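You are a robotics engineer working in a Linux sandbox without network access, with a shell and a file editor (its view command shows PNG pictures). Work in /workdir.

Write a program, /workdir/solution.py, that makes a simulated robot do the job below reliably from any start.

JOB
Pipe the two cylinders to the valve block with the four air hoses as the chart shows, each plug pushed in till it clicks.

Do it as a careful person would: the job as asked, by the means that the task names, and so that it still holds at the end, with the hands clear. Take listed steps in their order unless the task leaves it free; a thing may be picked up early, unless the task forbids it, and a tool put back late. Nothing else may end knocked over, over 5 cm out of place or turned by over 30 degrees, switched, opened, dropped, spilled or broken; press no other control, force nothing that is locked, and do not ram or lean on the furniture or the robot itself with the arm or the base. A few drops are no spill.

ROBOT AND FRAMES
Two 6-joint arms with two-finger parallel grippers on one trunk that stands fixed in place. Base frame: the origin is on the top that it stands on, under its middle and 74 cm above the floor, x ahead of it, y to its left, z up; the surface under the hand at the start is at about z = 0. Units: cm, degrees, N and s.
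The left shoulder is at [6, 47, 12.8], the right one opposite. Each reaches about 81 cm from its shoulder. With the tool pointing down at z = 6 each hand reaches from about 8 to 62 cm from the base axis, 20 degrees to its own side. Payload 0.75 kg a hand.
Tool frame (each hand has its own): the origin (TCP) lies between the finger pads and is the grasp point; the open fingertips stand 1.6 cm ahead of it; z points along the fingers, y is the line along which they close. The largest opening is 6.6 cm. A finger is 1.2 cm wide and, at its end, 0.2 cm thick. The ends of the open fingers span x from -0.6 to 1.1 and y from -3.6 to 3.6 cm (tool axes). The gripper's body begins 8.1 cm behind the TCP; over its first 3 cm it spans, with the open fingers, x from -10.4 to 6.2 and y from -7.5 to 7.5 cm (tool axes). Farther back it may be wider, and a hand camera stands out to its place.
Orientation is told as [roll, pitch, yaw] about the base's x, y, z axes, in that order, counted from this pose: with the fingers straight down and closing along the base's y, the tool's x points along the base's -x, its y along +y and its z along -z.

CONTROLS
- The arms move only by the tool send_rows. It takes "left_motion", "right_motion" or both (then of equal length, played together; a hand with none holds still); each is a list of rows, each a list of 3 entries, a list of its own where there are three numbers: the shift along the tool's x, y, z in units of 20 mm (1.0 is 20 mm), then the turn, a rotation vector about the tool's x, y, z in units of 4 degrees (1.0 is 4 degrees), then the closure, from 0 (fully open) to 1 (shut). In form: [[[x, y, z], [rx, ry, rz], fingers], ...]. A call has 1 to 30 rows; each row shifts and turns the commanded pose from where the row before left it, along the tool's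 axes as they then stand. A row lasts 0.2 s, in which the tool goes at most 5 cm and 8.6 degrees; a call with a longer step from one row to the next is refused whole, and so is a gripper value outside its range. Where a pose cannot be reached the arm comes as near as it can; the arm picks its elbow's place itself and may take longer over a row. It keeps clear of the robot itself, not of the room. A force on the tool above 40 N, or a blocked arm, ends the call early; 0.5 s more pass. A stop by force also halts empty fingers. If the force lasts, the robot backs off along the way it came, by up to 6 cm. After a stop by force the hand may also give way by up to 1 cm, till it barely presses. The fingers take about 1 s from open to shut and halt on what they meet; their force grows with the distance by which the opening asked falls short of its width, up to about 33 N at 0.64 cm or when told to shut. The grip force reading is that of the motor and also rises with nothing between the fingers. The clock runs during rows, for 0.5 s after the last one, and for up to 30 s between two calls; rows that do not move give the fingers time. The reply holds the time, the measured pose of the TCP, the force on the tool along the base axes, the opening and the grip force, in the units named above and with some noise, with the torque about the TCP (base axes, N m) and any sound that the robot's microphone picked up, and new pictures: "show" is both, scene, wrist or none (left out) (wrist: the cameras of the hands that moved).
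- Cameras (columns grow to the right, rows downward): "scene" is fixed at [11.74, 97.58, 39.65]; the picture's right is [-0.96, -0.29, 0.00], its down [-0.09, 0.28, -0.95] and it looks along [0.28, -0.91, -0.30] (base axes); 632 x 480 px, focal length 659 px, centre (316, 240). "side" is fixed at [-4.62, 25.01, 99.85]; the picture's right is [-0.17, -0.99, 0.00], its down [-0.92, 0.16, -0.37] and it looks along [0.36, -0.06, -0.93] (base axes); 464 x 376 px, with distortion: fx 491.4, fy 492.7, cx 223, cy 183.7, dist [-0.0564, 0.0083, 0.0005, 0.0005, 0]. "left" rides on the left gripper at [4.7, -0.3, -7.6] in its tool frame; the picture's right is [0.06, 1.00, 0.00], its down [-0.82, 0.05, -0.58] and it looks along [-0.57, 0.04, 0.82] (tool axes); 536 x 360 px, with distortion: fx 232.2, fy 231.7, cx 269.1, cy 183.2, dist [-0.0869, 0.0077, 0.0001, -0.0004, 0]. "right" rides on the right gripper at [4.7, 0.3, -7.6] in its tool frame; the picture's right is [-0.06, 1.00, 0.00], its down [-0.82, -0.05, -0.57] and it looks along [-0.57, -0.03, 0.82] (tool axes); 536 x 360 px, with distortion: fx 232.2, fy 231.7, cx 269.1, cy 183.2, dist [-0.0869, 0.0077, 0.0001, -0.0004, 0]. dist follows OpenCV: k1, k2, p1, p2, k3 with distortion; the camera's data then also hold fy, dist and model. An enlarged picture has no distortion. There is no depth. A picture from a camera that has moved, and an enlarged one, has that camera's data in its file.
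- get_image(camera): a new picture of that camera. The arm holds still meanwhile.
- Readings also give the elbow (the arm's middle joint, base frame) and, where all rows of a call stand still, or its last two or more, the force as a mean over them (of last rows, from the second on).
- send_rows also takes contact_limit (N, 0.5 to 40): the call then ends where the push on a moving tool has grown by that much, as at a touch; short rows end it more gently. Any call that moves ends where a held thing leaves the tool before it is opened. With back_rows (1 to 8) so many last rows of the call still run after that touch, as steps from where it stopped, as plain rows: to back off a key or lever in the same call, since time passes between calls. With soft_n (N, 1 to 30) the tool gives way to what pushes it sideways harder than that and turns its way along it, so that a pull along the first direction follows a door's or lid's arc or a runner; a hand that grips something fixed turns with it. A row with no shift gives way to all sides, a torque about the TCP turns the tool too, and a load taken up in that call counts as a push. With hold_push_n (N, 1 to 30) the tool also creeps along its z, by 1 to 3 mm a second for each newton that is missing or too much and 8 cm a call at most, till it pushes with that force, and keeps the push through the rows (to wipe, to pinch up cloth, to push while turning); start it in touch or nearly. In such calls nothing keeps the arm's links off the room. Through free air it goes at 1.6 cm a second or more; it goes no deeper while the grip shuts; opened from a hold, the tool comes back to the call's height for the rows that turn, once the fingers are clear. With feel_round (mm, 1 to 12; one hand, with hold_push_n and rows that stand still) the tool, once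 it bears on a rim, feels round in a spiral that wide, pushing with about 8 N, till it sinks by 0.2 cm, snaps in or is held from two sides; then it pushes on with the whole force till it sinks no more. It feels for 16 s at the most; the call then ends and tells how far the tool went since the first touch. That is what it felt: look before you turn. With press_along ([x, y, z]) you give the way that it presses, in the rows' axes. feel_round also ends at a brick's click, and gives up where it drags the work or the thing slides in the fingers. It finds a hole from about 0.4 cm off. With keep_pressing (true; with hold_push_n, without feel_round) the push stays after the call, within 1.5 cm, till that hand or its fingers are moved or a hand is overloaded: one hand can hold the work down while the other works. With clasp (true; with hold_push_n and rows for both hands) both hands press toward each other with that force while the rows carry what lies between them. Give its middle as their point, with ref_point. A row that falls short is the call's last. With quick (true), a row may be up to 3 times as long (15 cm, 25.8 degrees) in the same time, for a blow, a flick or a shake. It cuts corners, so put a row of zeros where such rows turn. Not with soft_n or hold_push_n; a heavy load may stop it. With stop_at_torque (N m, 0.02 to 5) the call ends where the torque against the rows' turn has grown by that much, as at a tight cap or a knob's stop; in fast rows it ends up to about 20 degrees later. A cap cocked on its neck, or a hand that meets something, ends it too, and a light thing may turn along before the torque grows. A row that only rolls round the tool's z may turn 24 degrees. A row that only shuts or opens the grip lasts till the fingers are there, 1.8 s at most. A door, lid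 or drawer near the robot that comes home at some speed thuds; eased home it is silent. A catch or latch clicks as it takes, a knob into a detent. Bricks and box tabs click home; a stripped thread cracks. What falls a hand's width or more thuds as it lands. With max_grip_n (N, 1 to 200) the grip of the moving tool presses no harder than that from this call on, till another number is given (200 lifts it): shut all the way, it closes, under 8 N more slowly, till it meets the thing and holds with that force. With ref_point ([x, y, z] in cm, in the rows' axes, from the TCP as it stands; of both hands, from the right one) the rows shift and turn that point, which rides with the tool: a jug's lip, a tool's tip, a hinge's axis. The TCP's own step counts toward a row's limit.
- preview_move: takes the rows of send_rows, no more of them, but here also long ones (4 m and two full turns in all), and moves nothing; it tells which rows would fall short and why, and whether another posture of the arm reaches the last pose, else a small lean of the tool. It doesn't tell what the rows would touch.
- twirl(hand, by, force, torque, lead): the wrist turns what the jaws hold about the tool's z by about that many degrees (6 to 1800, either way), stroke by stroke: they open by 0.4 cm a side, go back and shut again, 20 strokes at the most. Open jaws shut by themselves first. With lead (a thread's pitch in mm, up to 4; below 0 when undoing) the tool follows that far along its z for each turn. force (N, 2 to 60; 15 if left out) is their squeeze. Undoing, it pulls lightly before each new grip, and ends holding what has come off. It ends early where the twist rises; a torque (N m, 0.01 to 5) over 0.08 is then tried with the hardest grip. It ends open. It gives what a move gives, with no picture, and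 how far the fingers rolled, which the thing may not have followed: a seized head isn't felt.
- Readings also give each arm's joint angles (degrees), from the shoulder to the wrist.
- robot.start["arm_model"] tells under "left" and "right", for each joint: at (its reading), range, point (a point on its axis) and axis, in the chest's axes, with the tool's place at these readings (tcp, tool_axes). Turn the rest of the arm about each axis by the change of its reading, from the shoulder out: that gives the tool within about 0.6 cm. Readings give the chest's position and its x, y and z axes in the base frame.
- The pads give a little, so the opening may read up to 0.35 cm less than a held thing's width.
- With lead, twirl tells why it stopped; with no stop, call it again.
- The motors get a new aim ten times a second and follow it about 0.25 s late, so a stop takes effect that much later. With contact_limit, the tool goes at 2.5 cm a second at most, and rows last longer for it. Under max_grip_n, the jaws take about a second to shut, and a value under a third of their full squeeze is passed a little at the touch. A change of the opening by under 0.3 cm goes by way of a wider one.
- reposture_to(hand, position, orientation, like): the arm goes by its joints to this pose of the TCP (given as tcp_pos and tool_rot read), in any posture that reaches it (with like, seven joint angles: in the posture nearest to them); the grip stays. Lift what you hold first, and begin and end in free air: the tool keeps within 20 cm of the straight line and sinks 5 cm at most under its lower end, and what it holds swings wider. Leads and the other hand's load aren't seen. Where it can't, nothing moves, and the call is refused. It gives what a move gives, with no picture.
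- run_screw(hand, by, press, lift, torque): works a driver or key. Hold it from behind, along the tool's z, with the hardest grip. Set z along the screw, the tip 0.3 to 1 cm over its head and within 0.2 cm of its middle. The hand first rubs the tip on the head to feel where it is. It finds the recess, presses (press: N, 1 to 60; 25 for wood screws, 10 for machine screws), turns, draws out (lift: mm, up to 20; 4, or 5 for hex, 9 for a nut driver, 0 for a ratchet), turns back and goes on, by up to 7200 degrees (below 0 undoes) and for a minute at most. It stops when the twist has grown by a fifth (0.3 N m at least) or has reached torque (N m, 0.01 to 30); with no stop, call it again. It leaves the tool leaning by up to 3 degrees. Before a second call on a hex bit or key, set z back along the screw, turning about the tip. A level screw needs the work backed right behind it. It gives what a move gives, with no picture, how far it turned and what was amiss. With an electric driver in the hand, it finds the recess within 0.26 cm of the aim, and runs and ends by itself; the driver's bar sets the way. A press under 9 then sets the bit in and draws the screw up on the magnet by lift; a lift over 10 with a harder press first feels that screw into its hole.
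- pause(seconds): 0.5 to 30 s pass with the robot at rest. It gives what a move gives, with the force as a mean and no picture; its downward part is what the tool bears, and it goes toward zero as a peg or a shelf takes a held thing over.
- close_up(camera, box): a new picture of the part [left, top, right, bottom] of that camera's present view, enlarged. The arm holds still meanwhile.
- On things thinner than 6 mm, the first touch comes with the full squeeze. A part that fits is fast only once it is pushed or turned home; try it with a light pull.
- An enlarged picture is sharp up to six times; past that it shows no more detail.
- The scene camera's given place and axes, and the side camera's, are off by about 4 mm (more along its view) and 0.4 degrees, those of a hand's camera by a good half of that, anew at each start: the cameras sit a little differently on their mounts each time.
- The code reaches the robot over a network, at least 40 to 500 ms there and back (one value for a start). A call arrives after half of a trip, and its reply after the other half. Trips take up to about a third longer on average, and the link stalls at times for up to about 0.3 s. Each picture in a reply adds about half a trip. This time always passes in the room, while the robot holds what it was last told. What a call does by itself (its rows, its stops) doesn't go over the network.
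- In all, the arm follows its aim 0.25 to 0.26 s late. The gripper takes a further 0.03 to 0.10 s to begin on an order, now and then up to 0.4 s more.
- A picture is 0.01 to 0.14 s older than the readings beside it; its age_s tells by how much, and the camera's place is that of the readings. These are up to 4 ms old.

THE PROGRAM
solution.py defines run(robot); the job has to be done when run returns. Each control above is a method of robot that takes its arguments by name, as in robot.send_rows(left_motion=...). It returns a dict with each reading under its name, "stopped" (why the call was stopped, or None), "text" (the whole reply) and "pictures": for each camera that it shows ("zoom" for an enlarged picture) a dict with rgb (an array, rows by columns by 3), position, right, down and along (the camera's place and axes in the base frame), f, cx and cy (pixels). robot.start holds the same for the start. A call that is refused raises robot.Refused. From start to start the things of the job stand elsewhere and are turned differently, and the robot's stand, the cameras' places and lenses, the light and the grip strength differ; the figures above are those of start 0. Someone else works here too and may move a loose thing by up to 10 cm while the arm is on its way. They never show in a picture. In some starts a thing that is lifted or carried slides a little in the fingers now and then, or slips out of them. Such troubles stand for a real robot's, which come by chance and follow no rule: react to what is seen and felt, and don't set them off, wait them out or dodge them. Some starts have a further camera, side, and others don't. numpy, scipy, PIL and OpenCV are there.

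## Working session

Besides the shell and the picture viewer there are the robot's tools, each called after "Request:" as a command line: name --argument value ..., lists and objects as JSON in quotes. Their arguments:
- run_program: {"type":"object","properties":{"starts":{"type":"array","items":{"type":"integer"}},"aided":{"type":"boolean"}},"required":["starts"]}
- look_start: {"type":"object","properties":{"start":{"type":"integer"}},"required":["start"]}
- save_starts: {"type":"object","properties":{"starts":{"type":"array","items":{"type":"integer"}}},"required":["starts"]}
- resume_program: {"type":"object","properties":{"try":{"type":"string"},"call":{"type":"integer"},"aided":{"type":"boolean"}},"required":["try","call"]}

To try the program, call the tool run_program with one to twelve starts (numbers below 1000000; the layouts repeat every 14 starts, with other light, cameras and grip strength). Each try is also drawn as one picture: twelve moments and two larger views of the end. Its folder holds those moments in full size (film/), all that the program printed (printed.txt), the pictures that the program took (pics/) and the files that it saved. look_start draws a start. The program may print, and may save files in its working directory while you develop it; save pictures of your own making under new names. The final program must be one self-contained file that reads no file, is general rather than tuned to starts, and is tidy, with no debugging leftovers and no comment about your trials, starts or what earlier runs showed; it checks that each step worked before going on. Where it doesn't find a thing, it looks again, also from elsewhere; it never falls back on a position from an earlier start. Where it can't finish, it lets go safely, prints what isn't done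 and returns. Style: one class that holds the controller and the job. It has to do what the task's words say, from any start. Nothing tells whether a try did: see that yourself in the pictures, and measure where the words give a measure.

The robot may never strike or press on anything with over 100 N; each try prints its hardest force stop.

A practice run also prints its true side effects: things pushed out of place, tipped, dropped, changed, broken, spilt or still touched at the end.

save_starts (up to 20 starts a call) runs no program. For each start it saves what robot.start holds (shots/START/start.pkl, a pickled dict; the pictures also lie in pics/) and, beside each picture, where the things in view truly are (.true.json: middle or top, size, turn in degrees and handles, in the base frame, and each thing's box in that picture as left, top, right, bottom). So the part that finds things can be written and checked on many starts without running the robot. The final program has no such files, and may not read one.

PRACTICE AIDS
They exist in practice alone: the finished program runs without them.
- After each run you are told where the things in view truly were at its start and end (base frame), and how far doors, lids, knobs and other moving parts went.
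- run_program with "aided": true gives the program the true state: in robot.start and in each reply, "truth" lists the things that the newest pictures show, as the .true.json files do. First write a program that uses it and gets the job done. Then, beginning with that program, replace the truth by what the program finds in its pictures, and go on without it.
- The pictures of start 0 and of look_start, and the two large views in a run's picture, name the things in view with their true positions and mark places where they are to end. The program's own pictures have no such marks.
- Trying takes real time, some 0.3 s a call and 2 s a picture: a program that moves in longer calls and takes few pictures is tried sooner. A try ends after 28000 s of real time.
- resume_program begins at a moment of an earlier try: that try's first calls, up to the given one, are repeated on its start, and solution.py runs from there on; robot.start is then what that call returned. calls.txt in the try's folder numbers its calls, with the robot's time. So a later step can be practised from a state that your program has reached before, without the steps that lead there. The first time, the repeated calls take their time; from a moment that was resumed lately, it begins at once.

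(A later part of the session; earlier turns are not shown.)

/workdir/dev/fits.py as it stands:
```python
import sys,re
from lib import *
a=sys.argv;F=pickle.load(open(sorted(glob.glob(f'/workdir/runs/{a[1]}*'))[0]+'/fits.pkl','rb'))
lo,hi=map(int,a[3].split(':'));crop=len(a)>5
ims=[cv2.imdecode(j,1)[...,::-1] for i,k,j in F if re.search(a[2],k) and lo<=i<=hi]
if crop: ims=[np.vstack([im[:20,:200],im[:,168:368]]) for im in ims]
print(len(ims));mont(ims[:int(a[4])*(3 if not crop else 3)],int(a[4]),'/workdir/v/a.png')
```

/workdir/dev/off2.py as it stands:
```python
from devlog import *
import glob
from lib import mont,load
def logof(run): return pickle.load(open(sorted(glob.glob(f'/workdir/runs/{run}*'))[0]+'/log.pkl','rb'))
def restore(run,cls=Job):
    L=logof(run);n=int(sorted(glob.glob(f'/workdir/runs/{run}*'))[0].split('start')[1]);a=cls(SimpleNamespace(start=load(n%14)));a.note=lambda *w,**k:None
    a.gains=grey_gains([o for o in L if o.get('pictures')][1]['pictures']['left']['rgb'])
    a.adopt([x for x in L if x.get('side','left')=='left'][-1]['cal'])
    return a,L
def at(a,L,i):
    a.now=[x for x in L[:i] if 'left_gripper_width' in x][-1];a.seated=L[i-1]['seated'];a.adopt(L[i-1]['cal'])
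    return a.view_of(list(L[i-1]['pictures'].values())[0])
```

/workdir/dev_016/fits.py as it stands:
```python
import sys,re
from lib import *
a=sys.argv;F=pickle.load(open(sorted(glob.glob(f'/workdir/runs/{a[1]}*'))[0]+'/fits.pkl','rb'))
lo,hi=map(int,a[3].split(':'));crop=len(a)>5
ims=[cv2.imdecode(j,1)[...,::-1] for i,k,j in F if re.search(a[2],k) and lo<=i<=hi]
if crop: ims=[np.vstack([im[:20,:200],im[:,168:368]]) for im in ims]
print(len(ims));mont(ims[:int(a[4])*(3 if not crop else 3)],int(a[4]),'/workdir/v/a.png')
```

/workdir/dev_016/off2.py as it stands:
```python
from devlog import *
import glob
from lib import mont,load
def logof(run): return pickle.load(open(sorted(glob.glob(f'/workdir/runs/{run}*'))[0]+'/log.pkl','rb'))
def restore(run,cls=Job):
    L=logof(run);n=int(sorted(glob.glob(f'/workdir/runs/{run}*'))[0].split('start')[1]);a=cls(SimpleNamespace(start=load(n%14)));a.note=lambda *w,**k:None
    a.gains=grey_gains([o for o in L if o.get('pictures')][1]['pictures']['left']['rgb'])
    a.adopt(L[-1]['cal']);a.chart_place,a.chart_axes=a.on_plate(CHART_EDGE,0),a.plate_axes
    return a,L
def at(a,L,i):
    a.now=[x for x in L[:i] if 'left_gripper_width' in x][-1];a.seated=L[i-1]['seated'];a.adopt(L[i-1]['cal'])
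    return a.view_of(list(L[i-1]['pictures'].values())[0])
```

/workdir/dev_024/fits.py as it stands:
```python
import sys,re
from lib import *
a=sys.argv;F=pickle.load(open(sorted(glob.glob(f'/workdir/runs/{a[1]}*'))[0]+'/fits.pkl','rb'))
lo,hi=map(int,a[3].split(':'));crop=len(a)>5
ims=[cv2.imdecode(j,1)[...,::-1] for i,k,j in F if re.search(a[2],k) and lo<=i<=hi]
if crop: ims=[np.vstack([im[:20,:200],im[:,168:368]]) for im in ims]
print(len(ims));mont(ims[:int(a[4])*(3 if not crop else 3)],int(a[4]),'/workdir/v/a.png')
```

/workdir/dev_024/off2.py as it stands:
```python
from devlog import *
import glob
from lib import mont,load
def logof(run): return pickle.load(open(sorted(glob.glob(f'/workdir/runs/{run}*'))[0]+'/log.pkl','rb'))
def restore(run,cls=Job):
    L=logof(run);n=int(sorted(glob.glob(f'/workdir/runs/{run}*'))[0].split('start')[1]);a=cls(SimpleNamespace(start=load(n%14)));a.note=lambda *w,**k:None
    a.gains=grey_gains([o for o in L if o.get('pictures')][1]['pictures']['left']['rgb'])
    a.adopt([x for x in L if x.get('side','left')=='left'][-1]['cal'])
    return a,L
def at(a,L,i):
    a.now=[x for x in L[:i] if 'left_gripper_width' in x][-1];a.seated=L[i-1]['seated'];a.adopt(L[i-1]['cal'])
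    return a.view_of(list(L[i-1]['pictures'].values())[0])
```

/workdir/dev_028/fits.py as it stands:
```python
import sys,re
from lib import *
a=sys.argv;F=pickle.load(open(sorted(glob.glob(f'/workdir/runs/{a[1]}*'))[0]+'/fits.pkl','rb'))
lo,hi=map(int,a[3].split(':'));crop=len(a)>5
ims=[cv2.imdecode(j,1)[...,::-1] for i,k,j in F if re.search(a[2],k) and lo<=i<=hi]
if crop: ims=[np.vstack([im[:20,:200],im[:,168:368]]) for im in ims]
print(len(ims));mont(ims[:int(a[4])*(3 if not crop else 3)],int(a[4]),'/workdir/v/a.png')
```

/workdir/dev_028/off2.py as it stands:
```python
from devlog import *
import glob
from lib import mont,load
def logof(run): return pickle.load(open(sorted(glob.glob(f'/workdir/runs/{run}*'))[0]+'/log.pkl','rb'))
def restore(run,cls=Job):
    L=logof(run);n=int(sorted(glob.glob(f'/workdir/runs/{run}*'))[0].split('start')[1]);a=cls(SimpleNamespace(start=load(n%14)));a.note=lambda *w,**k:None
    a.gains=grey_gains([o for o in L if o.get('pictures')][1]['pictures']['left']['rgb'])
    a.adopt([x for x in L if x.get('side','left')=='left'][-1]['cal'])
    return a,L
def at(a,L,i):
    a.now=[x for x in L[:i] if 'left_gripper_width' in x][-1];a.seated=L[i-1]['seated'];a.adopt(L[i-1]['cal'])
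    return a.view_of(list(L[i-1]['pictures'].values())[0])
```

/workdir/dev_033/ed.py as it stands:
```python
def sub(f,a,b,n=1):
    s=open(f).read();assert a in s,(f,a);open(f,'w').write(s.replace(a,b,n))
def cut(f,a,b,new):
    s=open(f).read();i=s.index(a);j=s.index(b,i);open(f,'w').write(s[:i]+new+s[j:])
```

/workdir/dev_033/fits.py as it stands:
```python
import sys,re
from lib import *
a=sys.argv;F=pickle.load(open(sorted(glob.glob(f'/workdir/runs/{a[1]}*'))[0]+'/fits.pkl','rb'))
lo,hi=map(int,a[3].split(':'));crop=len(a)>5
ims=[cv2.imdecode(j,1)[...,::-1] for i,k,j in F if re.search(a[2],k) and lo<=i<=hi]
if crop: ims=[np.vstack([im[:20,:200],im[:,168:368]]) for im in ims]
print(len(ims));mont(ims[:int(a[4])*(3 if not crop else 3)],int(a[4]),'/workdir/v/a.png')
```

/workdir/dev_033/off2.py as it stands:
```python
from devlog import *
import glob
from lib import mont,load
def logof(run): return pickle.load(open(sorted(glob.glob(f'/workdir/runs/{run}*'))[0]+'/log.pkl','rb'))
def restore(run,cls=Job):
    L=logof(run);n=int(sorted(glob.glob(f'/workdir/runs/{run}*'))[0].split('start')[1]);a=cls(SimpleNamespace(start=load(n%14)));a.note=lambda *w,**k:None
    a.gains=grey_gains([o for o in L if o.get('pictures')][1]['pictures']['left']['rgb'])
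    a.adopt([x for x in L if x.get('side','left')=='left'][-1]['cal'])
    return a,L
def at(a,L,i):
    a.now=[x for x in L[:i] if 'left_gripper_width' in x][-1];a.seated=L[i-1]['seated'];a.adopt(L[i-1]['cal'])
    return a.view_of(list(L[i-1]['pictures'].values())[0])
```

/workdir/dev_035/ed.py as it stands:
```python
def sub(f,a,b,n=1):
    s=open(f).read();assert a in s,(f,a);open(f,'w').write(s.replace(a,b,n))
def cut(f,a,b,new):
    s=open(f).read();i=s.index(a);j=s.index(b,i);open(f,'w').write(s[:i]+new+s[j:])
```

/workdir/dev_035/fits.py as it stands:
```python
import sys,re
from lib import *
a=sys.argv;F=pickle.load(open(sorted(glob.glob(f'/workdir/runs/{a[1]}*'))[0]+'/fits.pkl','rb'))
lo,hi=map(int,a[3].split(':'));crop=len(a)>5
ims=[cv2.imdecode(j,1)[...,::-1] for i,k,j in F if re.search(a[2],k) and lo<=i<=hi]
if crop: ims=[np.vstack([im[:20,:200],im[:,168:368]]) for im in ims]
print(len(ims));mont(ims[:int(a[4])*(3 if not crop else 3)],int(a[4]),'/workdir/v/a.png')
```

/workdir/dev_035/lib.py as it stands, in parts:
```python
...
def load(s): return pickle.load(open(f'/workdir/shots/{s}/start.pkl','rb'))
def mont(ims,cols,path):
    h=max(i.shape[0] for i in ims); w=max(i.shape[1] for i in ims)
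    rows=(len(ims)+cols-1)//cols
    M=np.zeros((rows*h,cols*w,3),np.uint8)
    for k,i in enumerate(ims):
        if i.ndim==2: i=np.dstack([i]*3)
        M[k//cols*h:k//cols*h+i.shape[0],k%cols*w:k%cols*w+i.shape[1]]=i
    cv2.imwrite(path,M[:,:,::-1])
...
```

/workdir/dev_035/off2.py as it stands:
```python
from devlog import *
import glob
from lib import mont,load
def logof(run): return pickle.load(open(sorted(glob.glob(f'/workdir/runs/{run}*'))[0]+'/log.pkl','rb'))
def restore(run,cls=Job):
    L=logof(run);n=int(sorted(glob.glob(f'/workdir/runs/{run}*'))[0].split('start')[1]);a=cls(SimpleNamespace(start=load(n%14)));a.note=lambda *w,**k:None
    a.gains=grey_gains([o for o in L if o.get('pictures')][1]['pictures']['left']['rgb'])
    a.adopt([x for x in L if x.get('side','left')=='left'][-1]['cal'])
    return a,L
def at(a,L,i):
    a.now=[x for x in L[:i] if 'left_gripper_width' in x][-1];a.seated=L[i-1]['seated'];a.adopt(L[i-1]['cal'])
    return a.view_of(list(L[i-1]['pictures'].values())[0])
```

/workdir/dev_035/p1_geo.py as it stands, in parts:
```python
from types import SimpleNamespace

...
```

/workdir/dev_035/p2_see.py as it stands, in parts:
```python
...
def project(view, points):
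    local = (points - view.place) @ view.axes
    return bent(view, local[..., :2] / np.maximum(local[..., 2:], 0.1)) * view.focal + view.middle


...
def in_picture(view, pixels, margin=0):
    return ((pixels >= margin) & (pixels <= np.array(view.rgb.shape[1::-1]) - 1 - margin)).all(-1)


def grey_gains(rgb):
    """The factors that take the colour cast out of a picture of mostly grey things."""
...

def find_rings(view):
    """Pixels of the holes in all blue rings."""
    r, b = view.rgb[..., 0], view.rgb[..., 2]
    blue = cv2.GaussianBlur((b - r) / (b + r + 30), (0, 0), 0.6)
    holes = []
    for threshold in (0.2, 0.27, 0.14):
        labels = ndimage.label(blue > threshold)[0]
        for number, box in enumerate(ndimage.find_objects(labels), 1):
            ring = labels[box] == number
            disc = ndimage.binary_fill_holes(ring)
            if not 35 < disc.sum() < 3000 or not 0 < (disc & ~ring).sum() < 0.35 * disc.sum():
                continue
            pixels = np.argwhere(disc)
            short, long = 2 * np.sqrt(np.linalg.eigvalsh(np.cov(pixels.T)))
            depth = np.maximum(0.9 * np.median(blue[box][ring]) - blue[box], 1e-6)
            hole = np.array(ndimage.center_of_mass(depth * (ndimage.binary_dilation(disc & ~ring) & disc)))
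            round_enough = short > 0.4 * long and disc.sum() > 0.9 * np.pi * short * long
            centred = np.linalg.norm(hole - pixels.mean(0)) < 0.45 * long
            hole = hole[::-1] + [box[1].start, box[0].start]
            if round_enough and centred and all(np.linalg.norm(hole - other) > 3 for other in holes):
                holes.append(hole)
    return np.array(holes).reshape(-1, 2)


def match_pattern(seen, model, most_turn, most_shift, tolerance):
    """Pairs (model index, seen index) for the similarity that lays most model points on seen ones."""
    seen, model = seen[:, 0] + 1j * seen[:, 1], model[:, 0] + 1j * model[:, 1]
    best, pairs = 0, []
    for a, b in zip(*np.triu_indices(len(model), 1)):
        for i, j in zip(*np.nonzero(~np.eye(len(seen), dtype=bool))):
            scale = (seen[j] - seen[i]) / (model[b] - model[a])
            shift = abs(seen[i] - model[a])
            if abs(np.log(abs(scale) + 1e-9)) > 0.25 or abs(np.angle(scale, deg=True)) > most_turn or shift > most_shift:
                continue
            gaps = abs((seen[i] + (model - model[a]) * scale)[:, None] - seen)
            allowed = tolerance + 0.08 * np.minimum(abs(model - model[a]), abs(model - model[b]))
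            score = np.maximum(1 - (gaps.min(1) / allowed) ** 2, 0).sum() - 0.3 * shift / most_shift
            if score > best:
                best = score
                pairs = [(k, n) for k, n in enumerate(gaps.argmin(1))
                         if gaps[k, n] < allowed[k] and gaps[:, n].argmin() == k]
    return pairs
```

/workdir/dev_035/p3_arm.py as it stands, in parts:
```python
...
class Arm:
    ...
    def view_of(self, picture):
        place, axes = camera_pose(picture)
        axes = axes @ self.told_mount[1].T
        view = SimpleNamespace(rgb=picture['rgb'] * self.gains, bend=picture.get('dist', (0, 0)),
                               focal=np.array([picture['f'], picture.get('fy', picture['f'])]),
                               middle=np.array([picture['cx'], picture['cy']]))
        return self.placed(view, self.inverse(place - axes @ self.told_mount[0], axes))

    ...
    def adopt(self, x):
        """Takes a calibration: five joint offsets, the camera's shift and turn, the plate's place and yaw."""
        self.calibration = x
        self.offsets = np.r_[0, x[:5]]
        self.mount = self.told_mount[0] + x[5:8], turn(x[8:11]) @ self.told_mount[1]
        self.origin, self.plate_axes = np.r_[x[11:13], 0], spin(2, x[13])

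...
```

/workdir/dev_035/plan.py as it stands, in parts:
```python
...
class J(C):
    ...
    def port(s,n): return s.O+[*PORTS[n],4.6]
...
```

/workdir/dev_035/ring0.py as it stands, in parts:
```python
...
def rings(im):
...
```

View /workdir/v/a.png

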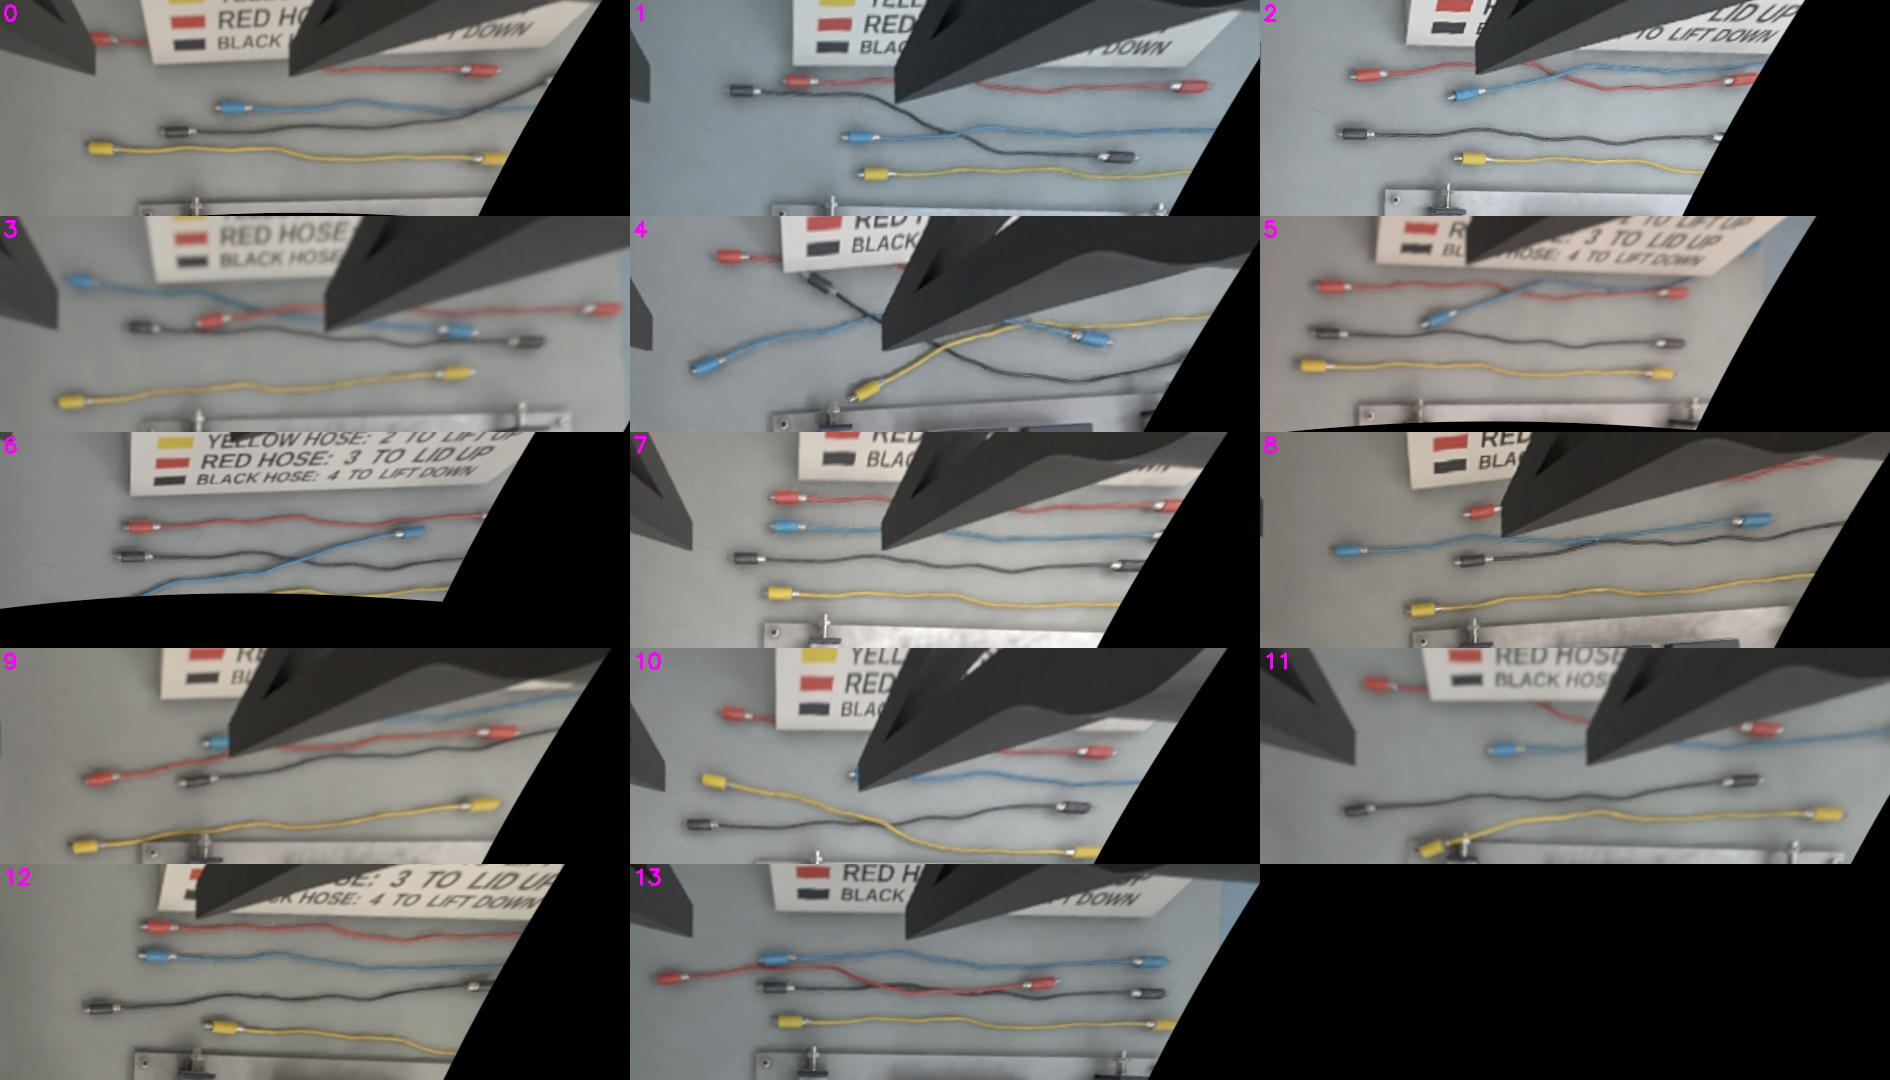

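```bash
cd /workdir/dev; python3 - <<'E'
from off2 import *
a,L=restore('036_start19')
ims=[]
for i,o in enumerate(L):
    if o['call']=='get_image' and o['tag'].startswith('find_plate') and o['side']=='right':
        p=o['pictures']['right'];v=SimpleNamespace(rgb=p['rgb']*grey_gains(p['rgb']))
        im=np.clip(v.rgb,0,255).astype(np.uint8).copy()
        for u in find_rings(v): cv2.circle(im,tuple(int(k) for k in u),14,(0,255,0),1)
        ims.append(im)
mont(ims,3,'/workdir/v/a.png')
E
```

```text
(no output)
```

View /workdir/v/a.png

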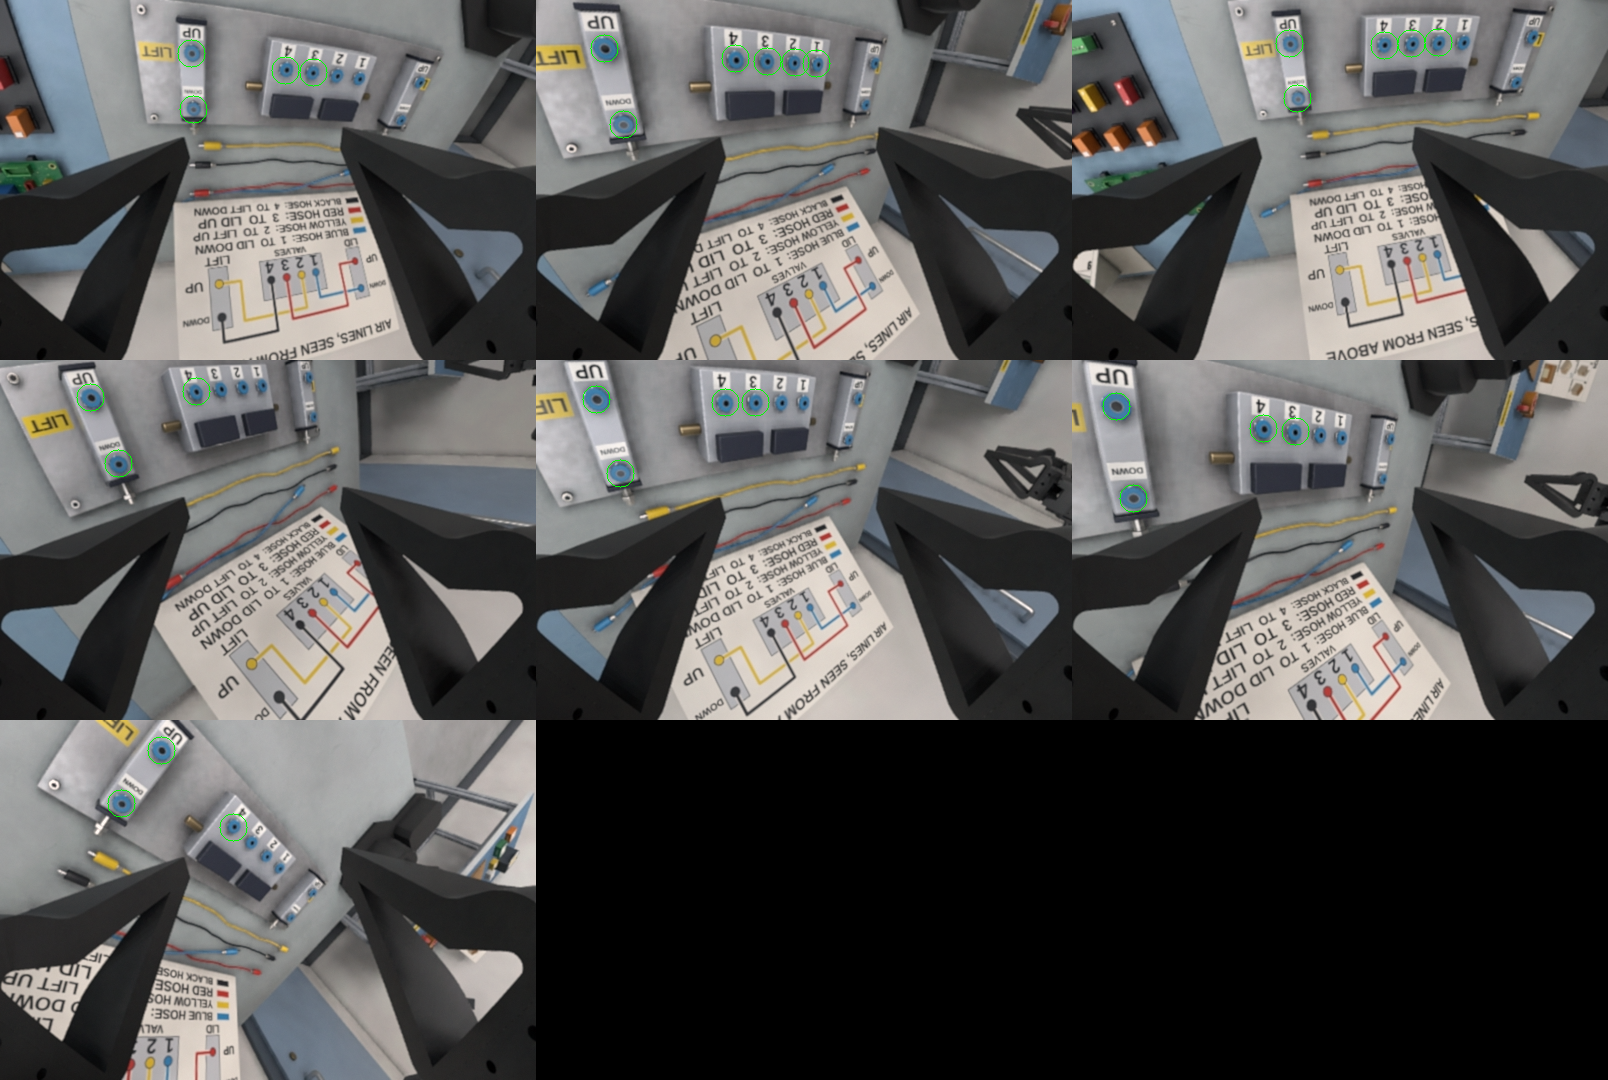

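```bash
cd /workdir/dev; cat > t_ring2.py <<'E'
from off2 import *
import os
if not os.path.exists('/workdir/v/calpics.pkl'):
    D=[]
    for run in sorted(glob.glob('/workdir/runs/03[4-6]*')):
        run=os.path.basename(run)
        a,L=restore(run)
        for side,arm in (('left',a),('right',a.other)):
            P=[o for o in L if o['call']=='get_image' and o['tag'].startswith('find_plate') and o.get('side','left')==side]
            later=[o for o in L if o.get('side','left')==side and not o['tag'].startswith('find_plate')]
            if not P: continue
            arm.adopt((later or P)[-1]['cal'])
            arm.gains=grey_gains(P[0]['pictures'][side]['rgb'])
            for o in P:
                v=arm.view_of(o['pictures'][side]);px=project(v,np.array([arm.port(n) for n in PORTS]))
                D.append((run,side,o['pictures'][side]['rgb'],arm.gains,px[in_picture(v,px,6)]))
    pickle.dump(D,open('/workdir/v/calpics.pkl','wb'))
D=pickle.load(open('/workdir/v/calpics.pkl','rb'))
def find_rings2(view):
    """Pixels of the dark holes in all blue rings."""
    r, b = view.rgb[..., 0], view.rgb[..., 2]
    blue = cv2.GaussianBlur((b - r) / (b + r + 30), (0, 0), 0.6)
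    bright = cv2.GaussianBlur(b, (0, 0), 0.6)
    dark = 1 - bright / (ndimage.grey_closing(bright, 11) + 1)
    holes = []
    for threshold in (0.2, 0.27, 0.14):
        labels = ndimage.label(ndimage.binary_fill_holes(blue > threshold))[0]
        for number, box in enumerate(ndimage.find_objects(labels), 1):
            disc = labels[box] == number
            if not 35 < disc.sum() < 3000:
                continue
            pixels = np.argwhere(disc)
            short, long = 2 * np.sqrt(np.linalg.eigvalsh(np.cov(pixels.T)))
            depth = dark[box] * ndimage.binary_erosion(disc)
            if depth.max() < 0.25 or short < 0.4 * long or disc.sum() < 0.9 * np.pi * short * long:
                continue
            hole = np.array(ndimage.center_of_mass(np.maximum(depth - depth.max() / 2, 0)))
            centred = np.linalg.norm(hole - pixels.mean(0)) < 0.45 * long
            hole = hole[::-1] + [box[1].start, box[0].start]
            if centred and all(np.linalg.norm(hole - other) > 3 for other in holes):
                holes.append(hole)
    return np.array(holes).reshape(-1, 2)
if __name__=='__main__':
  for f in (find_rings,find_rings2):
    S={};E=[];fp=0
    for run,side,rgb,g,px in D:
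        h=f(SimpleNamespace(rgb=rgb*g))
        d=np.linalg.norm(px[:,None]-h,axis=2) if len(h) else np.full((len(px),1),99.)
        ok=d.min(1)<3;E+=list(d.min(1)[ok]);fp+=len(h)-ok.sum()
        S.setdefault((run,side),[]).append(f'{ok.sum()}/{len(px)}')
    print(f.__name__,len(E),np.percentile(E,[50,90,99]),'false',fp)
    for k,v in S.items():
        if k[0].startswith('036') or k[1]=='right': print('  ',k,*v)
E
python3 t_ring2.py
```

```text
find_rings 724 [0.22 0.57 1.27] false 30
   ('034_start5', 'right') 6/8 6/8 5/8 6/8 5/8 4/8
   ('035_start5', 'right') 6/8 6/8 5/8 6/8 5/8 4/8
   ('036_start14', 'left') 7/8 5/5 6/8 5/7 5/7 5/7 4/7
   ('036_start15', 'left') 7/7 5/5 7/8 6/7 6/7 6/7 5/7
   ('036_start16', 'left') 6/8 5/5 7/8 6/7 6/7 5/7 5/7
   ('036_start16', 'right') 6/8 6/8 4/8 5/8 6/8 3/8
   ('036_start17', 'left') 7/8 5/5 6/8 4/7 5/7 5/7 2/7
   ('036_start18', 'left') 6/8 5/5 6/8 5/7 5/7 4/7 4/7
   ('036_start19', 'left') 7/8 5/5 6/8 6/7 5/7 5/7 3/7
   ('036_start19', 'right') 0/8 0/8 0/8 0/8 0/8 0/8 0/8
   ('036_start20', 'left') 8/8 5/5 7/8 5/7 5/7 5/7 5/7
find_rings2 866 [0.25 0.98 1.98] false 193
   ('034_start5', 'right') 8/8 8/8 8/8 8/8 8/8 8/8
   ('035_start5', 'right') 8/8 8/8 8/8 8/8 8/8 8/8
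   ('036_start14', 'left') 8/8 5/5 8/8 5/7 7/7 5/7 5/7
   ('036_start15', 'left') 7/7 5/5 8/8 6/7 7/7 6/7 6/7
   ('036_start16', 'left') 6/8 5/5 8/8 5/7 7/7 6/7 5/7
   ('036_start16', 'right') 8/8 8/8 8/8 8/8 8/8 8/8
   ('036_start17', 'left') 8/8 5/5 8/8 5/7 7/7 6/7 6/7
   ('036_start18', 'left') 6/8 5/5 7/8 5/7 7/7 2/7 5/7
   ('036_start19', 'left') 8/8 5/5 8/8 5/7 6/7 6/7 5/7
   ('036_start19', 'right') 0/8 0/8 0/8 0/8 0/8 1/8 0/8
   ('036_start20', 'left') 8/8 5/5 8/8 5/7 7/7 3/7 5/7
```

```bash
cd /workdir/dev; python3 - <<'E'
from ed import *
cut('p2_see.py','def find_rings(view):','def match_pattern','''def find_rings(view):
    """Pixels of the holes in all blue rings. A hole shows as a gap in the blue or, in a small ring, as a dark spot."""
    r, b = view.rgb[..., 0], view.rgb[..., 2]
    blue, bright = (cv2.GaussianBlur(image, (0, 0), 0.6) for image in ((b - r) / (b + r + 30), b))
    dark = 1 - bright / (ndimage.grey_closing(bright, 9) + 1)
    holes = []
    for small, threshold in product((False, True), (0.2, 0.27, 0.14)):
        labels = ndimage.label(blue > threshold)[0]
        for number, box in enumerate(ndimage.find_objects(labels), 1):
            ring = labels[box] == number
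            disc = ndimage.binary_fill_holes(ring)
            gap = disc & ~ring
            if not 35 < disc.sum() < (250 if small else 3000) or gap.sum() > 0.35 * disc.sum():
                continue
            if small:
                depth = np.maximum(dark[box] - 0.2, 0) * ndimage.binary_erosion(disc)
            else:
                depth = np.maximum(0.9 * np.median(blue[box][ring]) - blue[box], 0) * ndimage.binary_dilation(gap) * disc
            pixels = np.argwhere(disc)
            short, long = 2 * np.sqrt(abs(np.linalg.eigvalsh(np.cov(pixels.T))))
            if not depth.any() or short < 0.4 * long or disc.sum() < 0.9 * np.pi * short * long:
                continue
            hole = np.array(ndimage.center_of_mass(depth))
            centred = np.linalg.norm(hole - pixels.mean(0)) < 0.45 * long
            hole = hole[::-1] + [box[1].start, box[0].start]
            if centred and all(np.linalg.norm(hole - other) > 5 for other in holes):
                holes.append(hole)
    return np.array(holes).reshape(-1, 2)


''')
sub('p1_geo.py','from types import','from itertools import product\nfrom types import')
E
sed -i 's/for f in (find_rings,find_rings2)/for f in (find_rings,)/' t_ring2.py; python3 t_ring2.py
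```

```text
find_rings 888 [0.24 0.68 1.43] false 167
   ('034_start5', 'right') 8/8 8/8 8/8 8/8 8/8 8/8
   ('035_start5', 'right') 8/8 8/8 8/8 8/8 8/8 8/8
   ('036_start14', 'left') 8/8 5/5 8/8 5/7 7/7 6/7 5/7
   ('036_start15', 'left') 7/7 5/5 8/8 6/7 7/7 6/7 6/7
   ('036_start16', 'left') 6/8 5/5 8/8 6/7 7/7 6/7 5/7
   ('036_start16', 'right') 8/8 8/8 8/8 8/8 8/8 8/8
   ('036_start17', 'left') 8/8 5/5 8/8 5/7 7/7 6/7 6/7
   ('036_start18', 'left') 7/8 5/5 8/8 5/7 7/7 5/7 5/7
   ('036_start19', 'left') 8/8 5/5 8/8 6/7 6/7 6/7 5/7
   ('036_start19', 'right') 0/8 0/8 0/8 0/8 0/8 1/8 0/8
   ('036_start20', 'left') 8/8 5/5 8/8 5/7 7/7 5/7 5/7
```

```bash
cd /workdir/dev; python3 - <<'E'
from off2 import *
ims=[]
for run in ('036_start14','036_start15','036_start16','036_start17'):
    L=logof(run)
    ims+=[list(o['pictures'].values())[0]['rgb'] for o in L[-4:]]
mont(ims,4,'/workdir/v/a.png')
E
```

```text
(no output)
```

View /workdir/v/a.png

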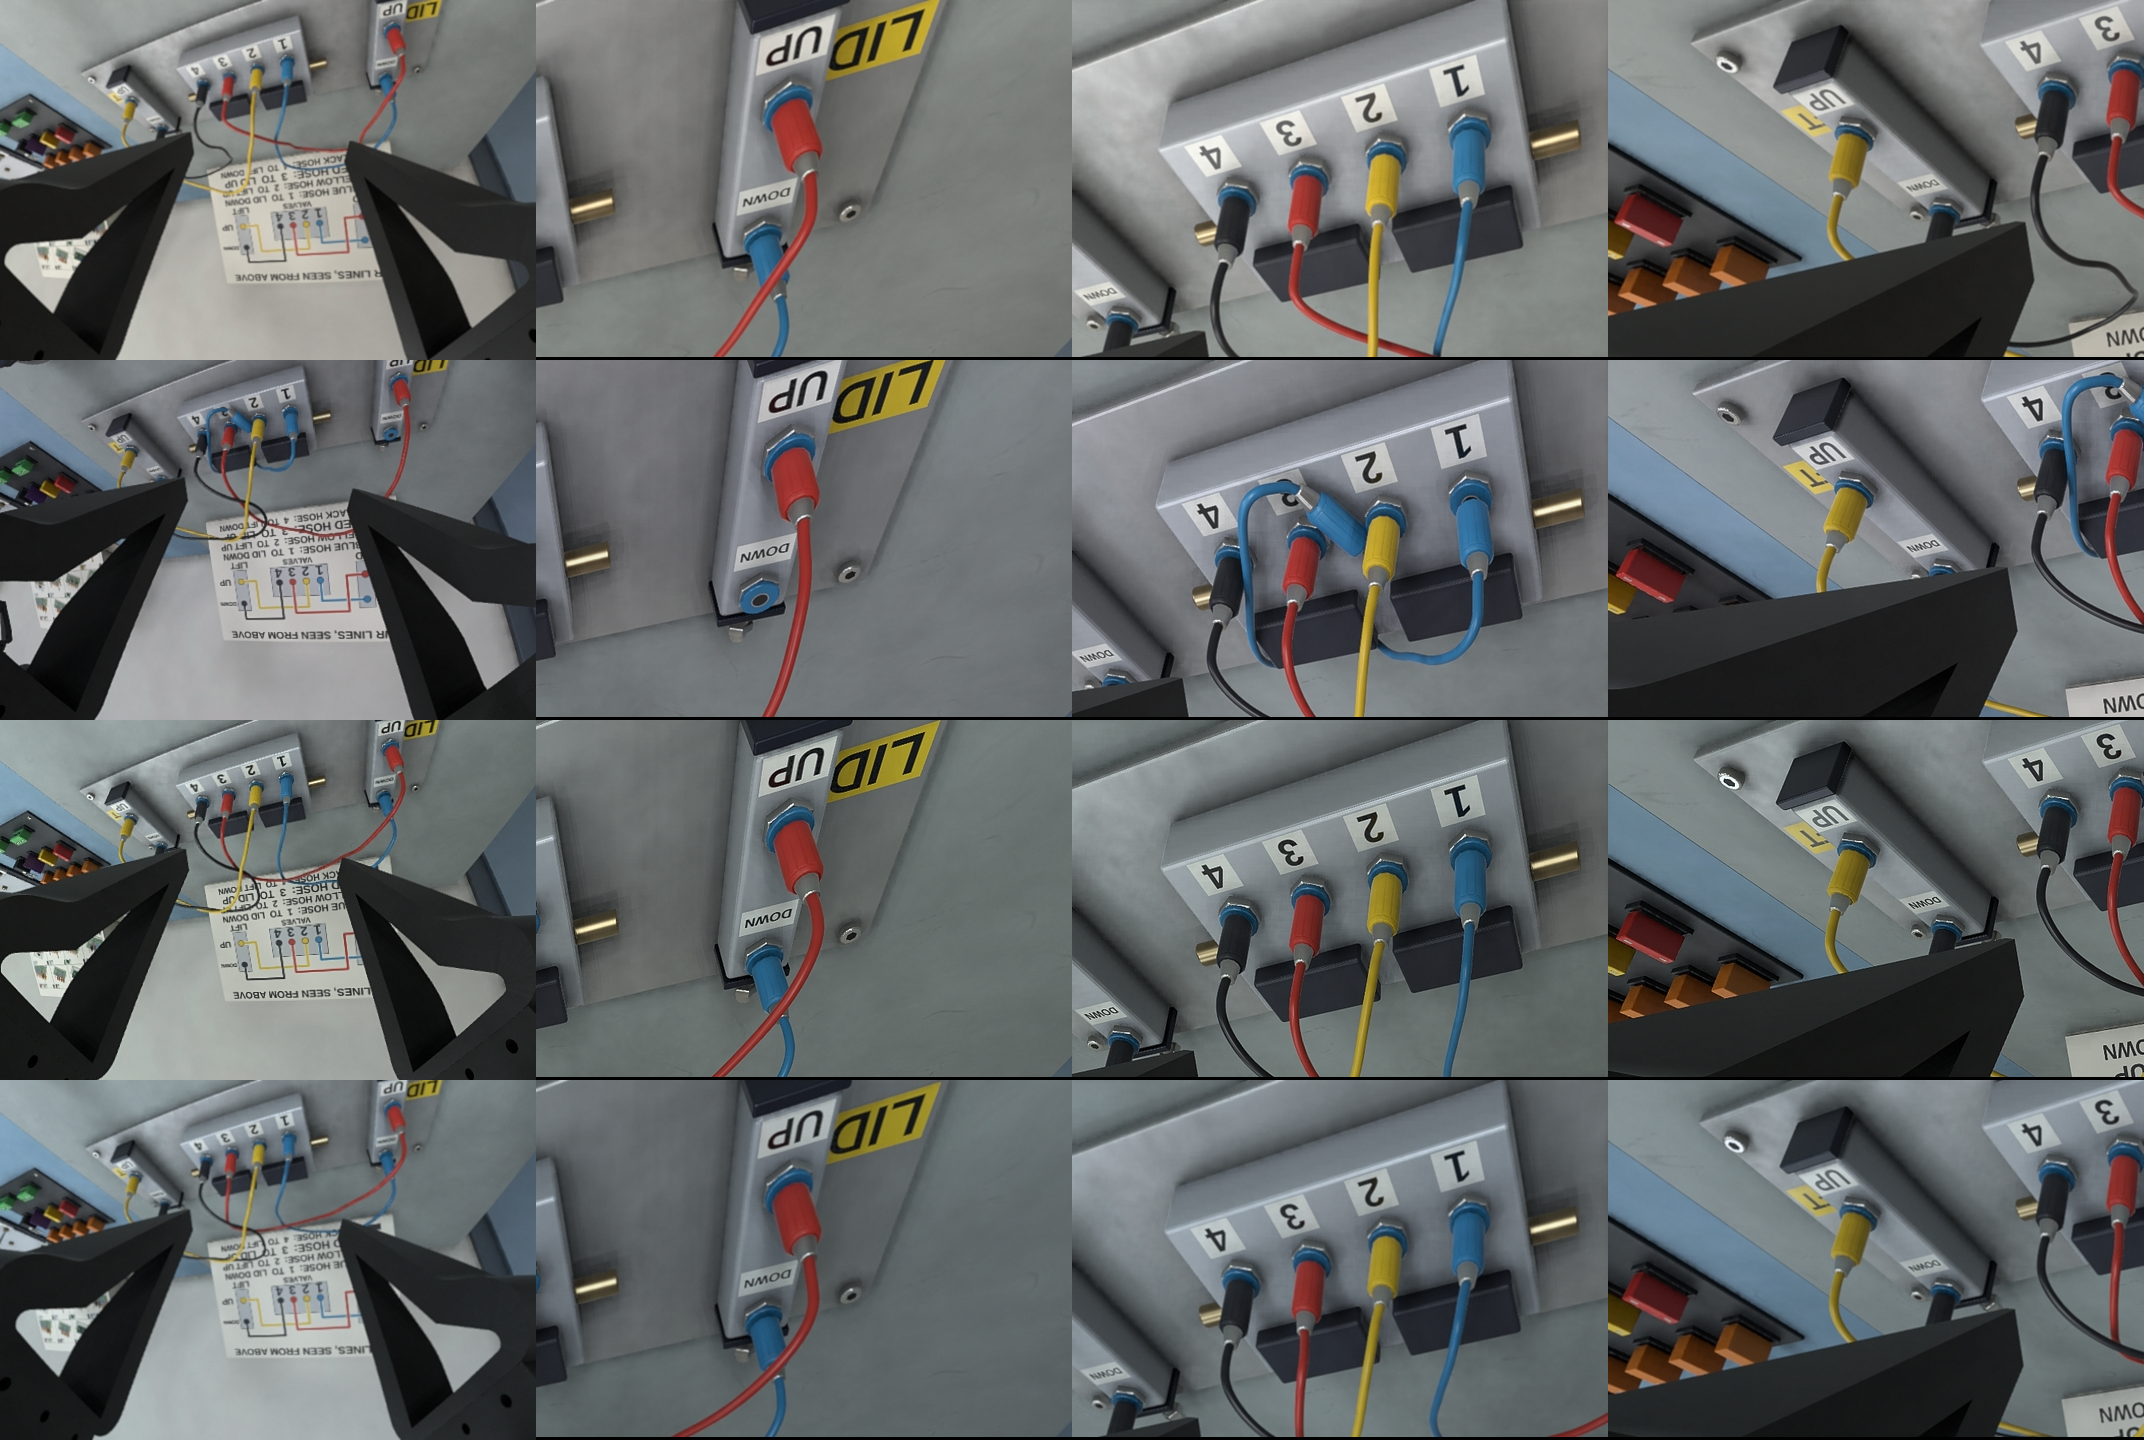

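```bash
cd /workdir/dev; python3 - <<'E'
from off2 import *
for run,row in (('036_start14',23.3),('036_start15',18.3),('036_start17',23.3),('036_start20',18.3)):
    L=logof(run);print(run)
    for n,(x,y) in PORTS.items():
        s=[];
        for i,o in enumerate(L):
            for t in o.get('truth') or []:
                if o.get('pictures') and t['name'].endswith('hose plug') and np.hypot(t['centre'][0]-row-x,t['centre'][1]-15-y)<.5 and t['centre'][2]<6.6:
                    k=(t['centre'][2])
                    if not s or s[-1][1]!=k: s.append((i+1,k,t['tilt']))
        print('   ',n,s)
E
grep -B12 -A6 "RESULT LID UP" ../runs/036_start20/trace.txt | cut -c1-170;  grep -B12 -A6 "RESULT 2" ../runs/036_start20/trace.txt | cut -c1-170
```

```text
036_start14
    1 [(258, 5.9, 5)]
    2 [(321, 6.0, 4)]
    3 [(292, 5.9, 4)]
    4 [(219, 5.9, 3)]
    LID DOWN [(410, 5.9, 5)]
    LID UP [(376, 5.9, 7)]
    LIFT DOWN [(128, 5.8, 2)]
    LIFT UP [(163, 5.9, 4)]
036_start15
    1 [(159, 5.9, 5), (180, 6.3, 5)]
    2 [(235, 6.0, 4)]
    3 [(198, 6.0, 7)]
    4 [(121, 5.9, 4)]
    LID DOWN []
    LID UP [(267, 6.0, 10)]
    LIFT DOWN [(51, 5.9, 3)]
    LIFT UP [(89, 5.8, 2)]
036_start17
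    1 [(184, 5.9, 4)]
    2 [(250, 5.9, 3)]
    3 [(216, 6.0, 6)]
    4 [(149, 6.0, 1)]
    LID DOWN [(325, 5.9, 7)]
    LID UP [(287, 5.9, 9)]
    LIFT DOWN [(56, 5.9, 2)]
    LIFT UP [(93, 5.8, 0)]
036_start20
    1 []
    2 [(278, 6.0, 3)]
    3 [(227, 6.0, 3)]
    4 [(135, 5.9, 3)]
    LID DOWN []
    LID UP [(315, 6.0, 7)]
    LIFT DOWN [(53, 6.0, 2)]
    LIFT UP [(88, 5.8, 3)]
308 creep<insert 464.1 [-1.63 15.46  8.02] F [-0.7, 0.6, -1.7] w 1.14   
    > aim [ 0.05 -0.3   0.37]
309 enter<insert 465.0 [-1.67 15.72  7.26] F [-2.3, 0.4, 7.4] w 1.14   
    > sunk [ 0.05  0.13 -0.32]
310 lead<press 466.0 [-1.66 15.7   7.13] F [-3.0, 0.5, 10.5] w 1.15   
    > push 8 [ 0.06  0.13 -0.45] [-0.02  0.42 -0.05 -0.03 -0.11  0.  ]
311 lead<press 466.9 [-1.61 15.72  7.04] F [-2.3, 0.6, 12.3] w 1.15   
    > push 12 [ 0.11  0.16 -0.53] [-0.02  0.65  0.06 -0.23 -0.24 -0.15]
312 lead<press 467.8 [-1.64 15.72  6.96] F [-1.0, 1.1, 15.2] w 1.15   
    > push 15 [ 0.08  0.17 -0.61] [ 0.02  0.94  0.   -0.15 -0.25  0.05]
313 lead<press 468.8 [-1.63 15.75  6.72] F [-0.1, -0.3, 12.8] w 1.15   ['heard: snap']
    > push 18 [ 0.09  0.21 -0.84] [-0.05  1.42  0.05 -0.14 -0.64  0.05]
    > RESULT LID UP True [ 0.09  0.21 -0.84] [ 0.05  0.72  0.08  1.57 -0.52  0.01]
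314 lead<relax 469.7 [-1.63 15.74  6.71] F [-5.4, 1.3, 5.8] w 1.15   
315 PIC insert<connect ('red', array([-0.8, 16.3,  6. ]), 7)  
316 insert<connect 471.2 [-1.5  15.52  6.58] F [-0.1, -0.6, 0.4] w 2.45   
317 insert<connect 472.6 [-4.36 13.53  8.17] F [1.0, 1.1, -2.2] w 2.45   
318 PIC insert<connect ('red', array([-0.8, 16.4,  6. ]), 4)  
319 insert<connect 474.3 [-4.46 13.65 17.05] F [-0.1, 0.4, -2.3] w 2.45   
    > port [ 0.04  0.11 -0.04] 0.99 tip [ 0.11 -0.33  1.74] tilt [ -0.05   0.32 -57.  ]
271 creep<insert 412.1 [-0.88  2.09  8.04] F [0.7, 1.4, 1.1] w 1.11   
272 PIC sight_port<insert ('yellow', array([0. , 1.6, 7.2]), 2)  
    > held [0.04 0.05 0.01] 58.9 0.5 0.77
    > port [ 0.02  0.11 -0.05] 0.98 tip [ 0.04 -0.08  0.47] tilt [  0.22   2.45 -56.95]
273 creep<insert 413.7 [-1.03  2.03  7.83] F [-0.1, 0.6, 1.5] w 1.11   
274 creep<insert 414.6 [-0.92  2.05  7.97] F [-1.6, -3.3, -2.5] w 1.11   
    > aim [-0.   -0.12  0.4 ]
275 enter<insert 415.6 [-0.9   2.09  7.34] F [-2.1, 0.9, 6.5] w 1.11   
    > sunk [ 0.04 -0.01 -0.23]
276 enter<insert 423.0 [-0.94  2.17  6.75] F [1.6, 0.3, -1.4] w 1.11  stopped in row 5 (left hand): it sank and bears again, or is held from two sides; the comm ['the lef
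    > FELT [ 0.02  0.02 -0.81]
    > RESULT 2 True [ 0.02  0.02 -0.81] [0. 0. 0. 0. 0. 0.]
277 lead<relax 424.0 [-0.94  2.17  6.75] F [0.9, 0.5, -1.7] w 1.11   
278 PIC insert<connect ('yellow', array([0. , 1.7, 6. ]), 3)  
279 insert<connect 425.7 [-0.94  2.18  6.76] F [0.1, 0.4, -1.0] w 2.43   
280 insert<connect 427.0 [-4.    3.49  8.92] F [0.3, -2.2, -2.4] w 2.43   
281 PIC insert<connect ('yellow', array([0. , 1.7, 6. ]), 3)  
282 insert<connect 428.7 [-4.17  3.23 17.83] F [0.1, -1.0, -2.8] w 2.43   
```

```bash
cd /workdir; grep -n -E "RESULT|TROUBLE|> plug|> near|> grasp|FELT|pop|thud|> held|> lying|left the" runs/036_start18/trace.txt | cut -c1-150 | sed -n 9,50p; cd dev; python3 fits.py 036_start18 'lying|held' 130:235 4
```

```text
155:    > grasp 0.0 0 60
158:    > lying [42.5  35.59  0.51] [ 0.22  0.98 -0.  ] 0.56 clutter [0. 0. 0.]
167:    > held [ 0.04  0.04 -0.05] 58.8 0.5 0.51
172:    > held [ 0.05  0.03 -0.07] 60.5 0.6 0.47
176:    > held [ 0.03  0.03 -0.03] 60.2 0.6 0.47
180:    > held [ 0.03  0.03 -0.04] 59.7 0.6 0.49
194:    > FELT [ 0.08 -0.   -0.88]
195:    > RESULT LIFT DOWN True [ 0.08 -0.   -0.88] [0. 0. 0. 0. 0. 0.]
204:    > plug 0.95 [10.36 14.33  0.65] 104 1.9
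207:    > near 1.01 [33.3  30.04  0.65] [-0.24  0.97  0.  ]
209:    > lying [33.35 30.1   0.64] [-0.19  0.98  0.  ] 0.99 clutter [0.07 0.   0.4 ]
210:    > grasp 2.0 0 60
213:    > lying [33.34 30.12  0.75] [-0.19  0.98  0.  ] 0.88 clutter [0.02 0.   0.41]
222:    > held [-0.28 -0.    0.59] 60.2 0.1 0.41
227:    > held [-0.33 -0.01  0.59] 58.1 0.8 0.53
231:    > held [-0.3   0.06  0.55] 60.0 5.2 0.67
237:    > held [-0.31  0.06  0.56] 60.2 5.4 0.64
249:154 enter<insert 244.7 [ -2.43 -15.1    6.47] F [0.2, 0.9, 0.2] w 0.0  stopped in row 5 (left hand): the held thing left the tool; the commanded p
250:    > FELT [-0.61  0.2  -1.04]
251:    > RESULT LIFT UP False [-0.61  0.2  -1.04] [0. 0. 0. 0. 0. 0.]
254:    > TROUBLE the plug is not between the fingers
260:    > plug 1.14 [18.79  4.3   0.65] 72 0.0
263:    > near 1.22 [41.99 20.32  0.65] [0.44 0.9  0.  ]
265:    > lying [42.02 20.13  0.92] [ 0.38  0.93 -0.  ] 0.92 clutter [0.36 0.   0.56]
276:    > near 1.22 [41.88 20.02  0.65] [0.17 0.98 0.  ]
278:    > lying [41.95 20.02  0.73] [ 0.24  0.97 -0.  ] 1.0 clutter [0.41 0.   0.37]
289:    > near 1.15 [43.58 19.4   0.65] [0.31 0.95 0.  ]
291:    > lying [43.71 19.37  0.64] [ 0.26  0.97 -0.  ] 1.0 clutter [0.12 0.   0.21]
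292:    > grasp 0.0 0 60
295:    > lying [43.7  19.4   0.68] [ 0.26  0.96 -0.  ] 1.0 clutter [0.06 0.   0.22]
302:192 take<fetch 287.4 [20.42  2.86  4.57] F [0.8, -0.9, 1.2] w 0.01  stopped in row 3 (left hand): the held thing left the tool; the commanded pose
303:    > TROUBLE stopped in row 3 (left hand): the held thing left the tool; the commanded pose is now the measured one
309:    > plug 1.1 [20.18  3.48  0.65] 80 0.0
312:    > near 1.23 [43.36 19.36  0.65] [0.17 0.98 0.  ]
314:    > lying [43.42 19.35  0.66] [ 0.16  0.99 -0.  ] 1.0 clutter [0.15 0.   0.17]
326:    > near 1.23 [43.42 19.02  0.65] [0.17 0.98 0.  ]
328:    > lying [43.53 19.1   0.67] [ 0.2   0.98 -0.  ] 1.0 clutter [0.15 0.   0.19]
339:    > near 1.19 [45.12 18.46  0.65] [0.31 0.95 0.  ]
341:    > lying [45.19 18.5   0.65] [ 0.28  0.96 -0.  ] 1.0 clutter [0.16 0.   0.19]
342:    > grasp 0.0 0 60
345:    > lying [45.2  18.49  0.74] [ 0.28  0.96 -0.  ] 0.95 clutter [0.06 0.   0.22]
354:    > held [-0.06  0.09  0.56] 60.4 -0.5 0.43
16
```

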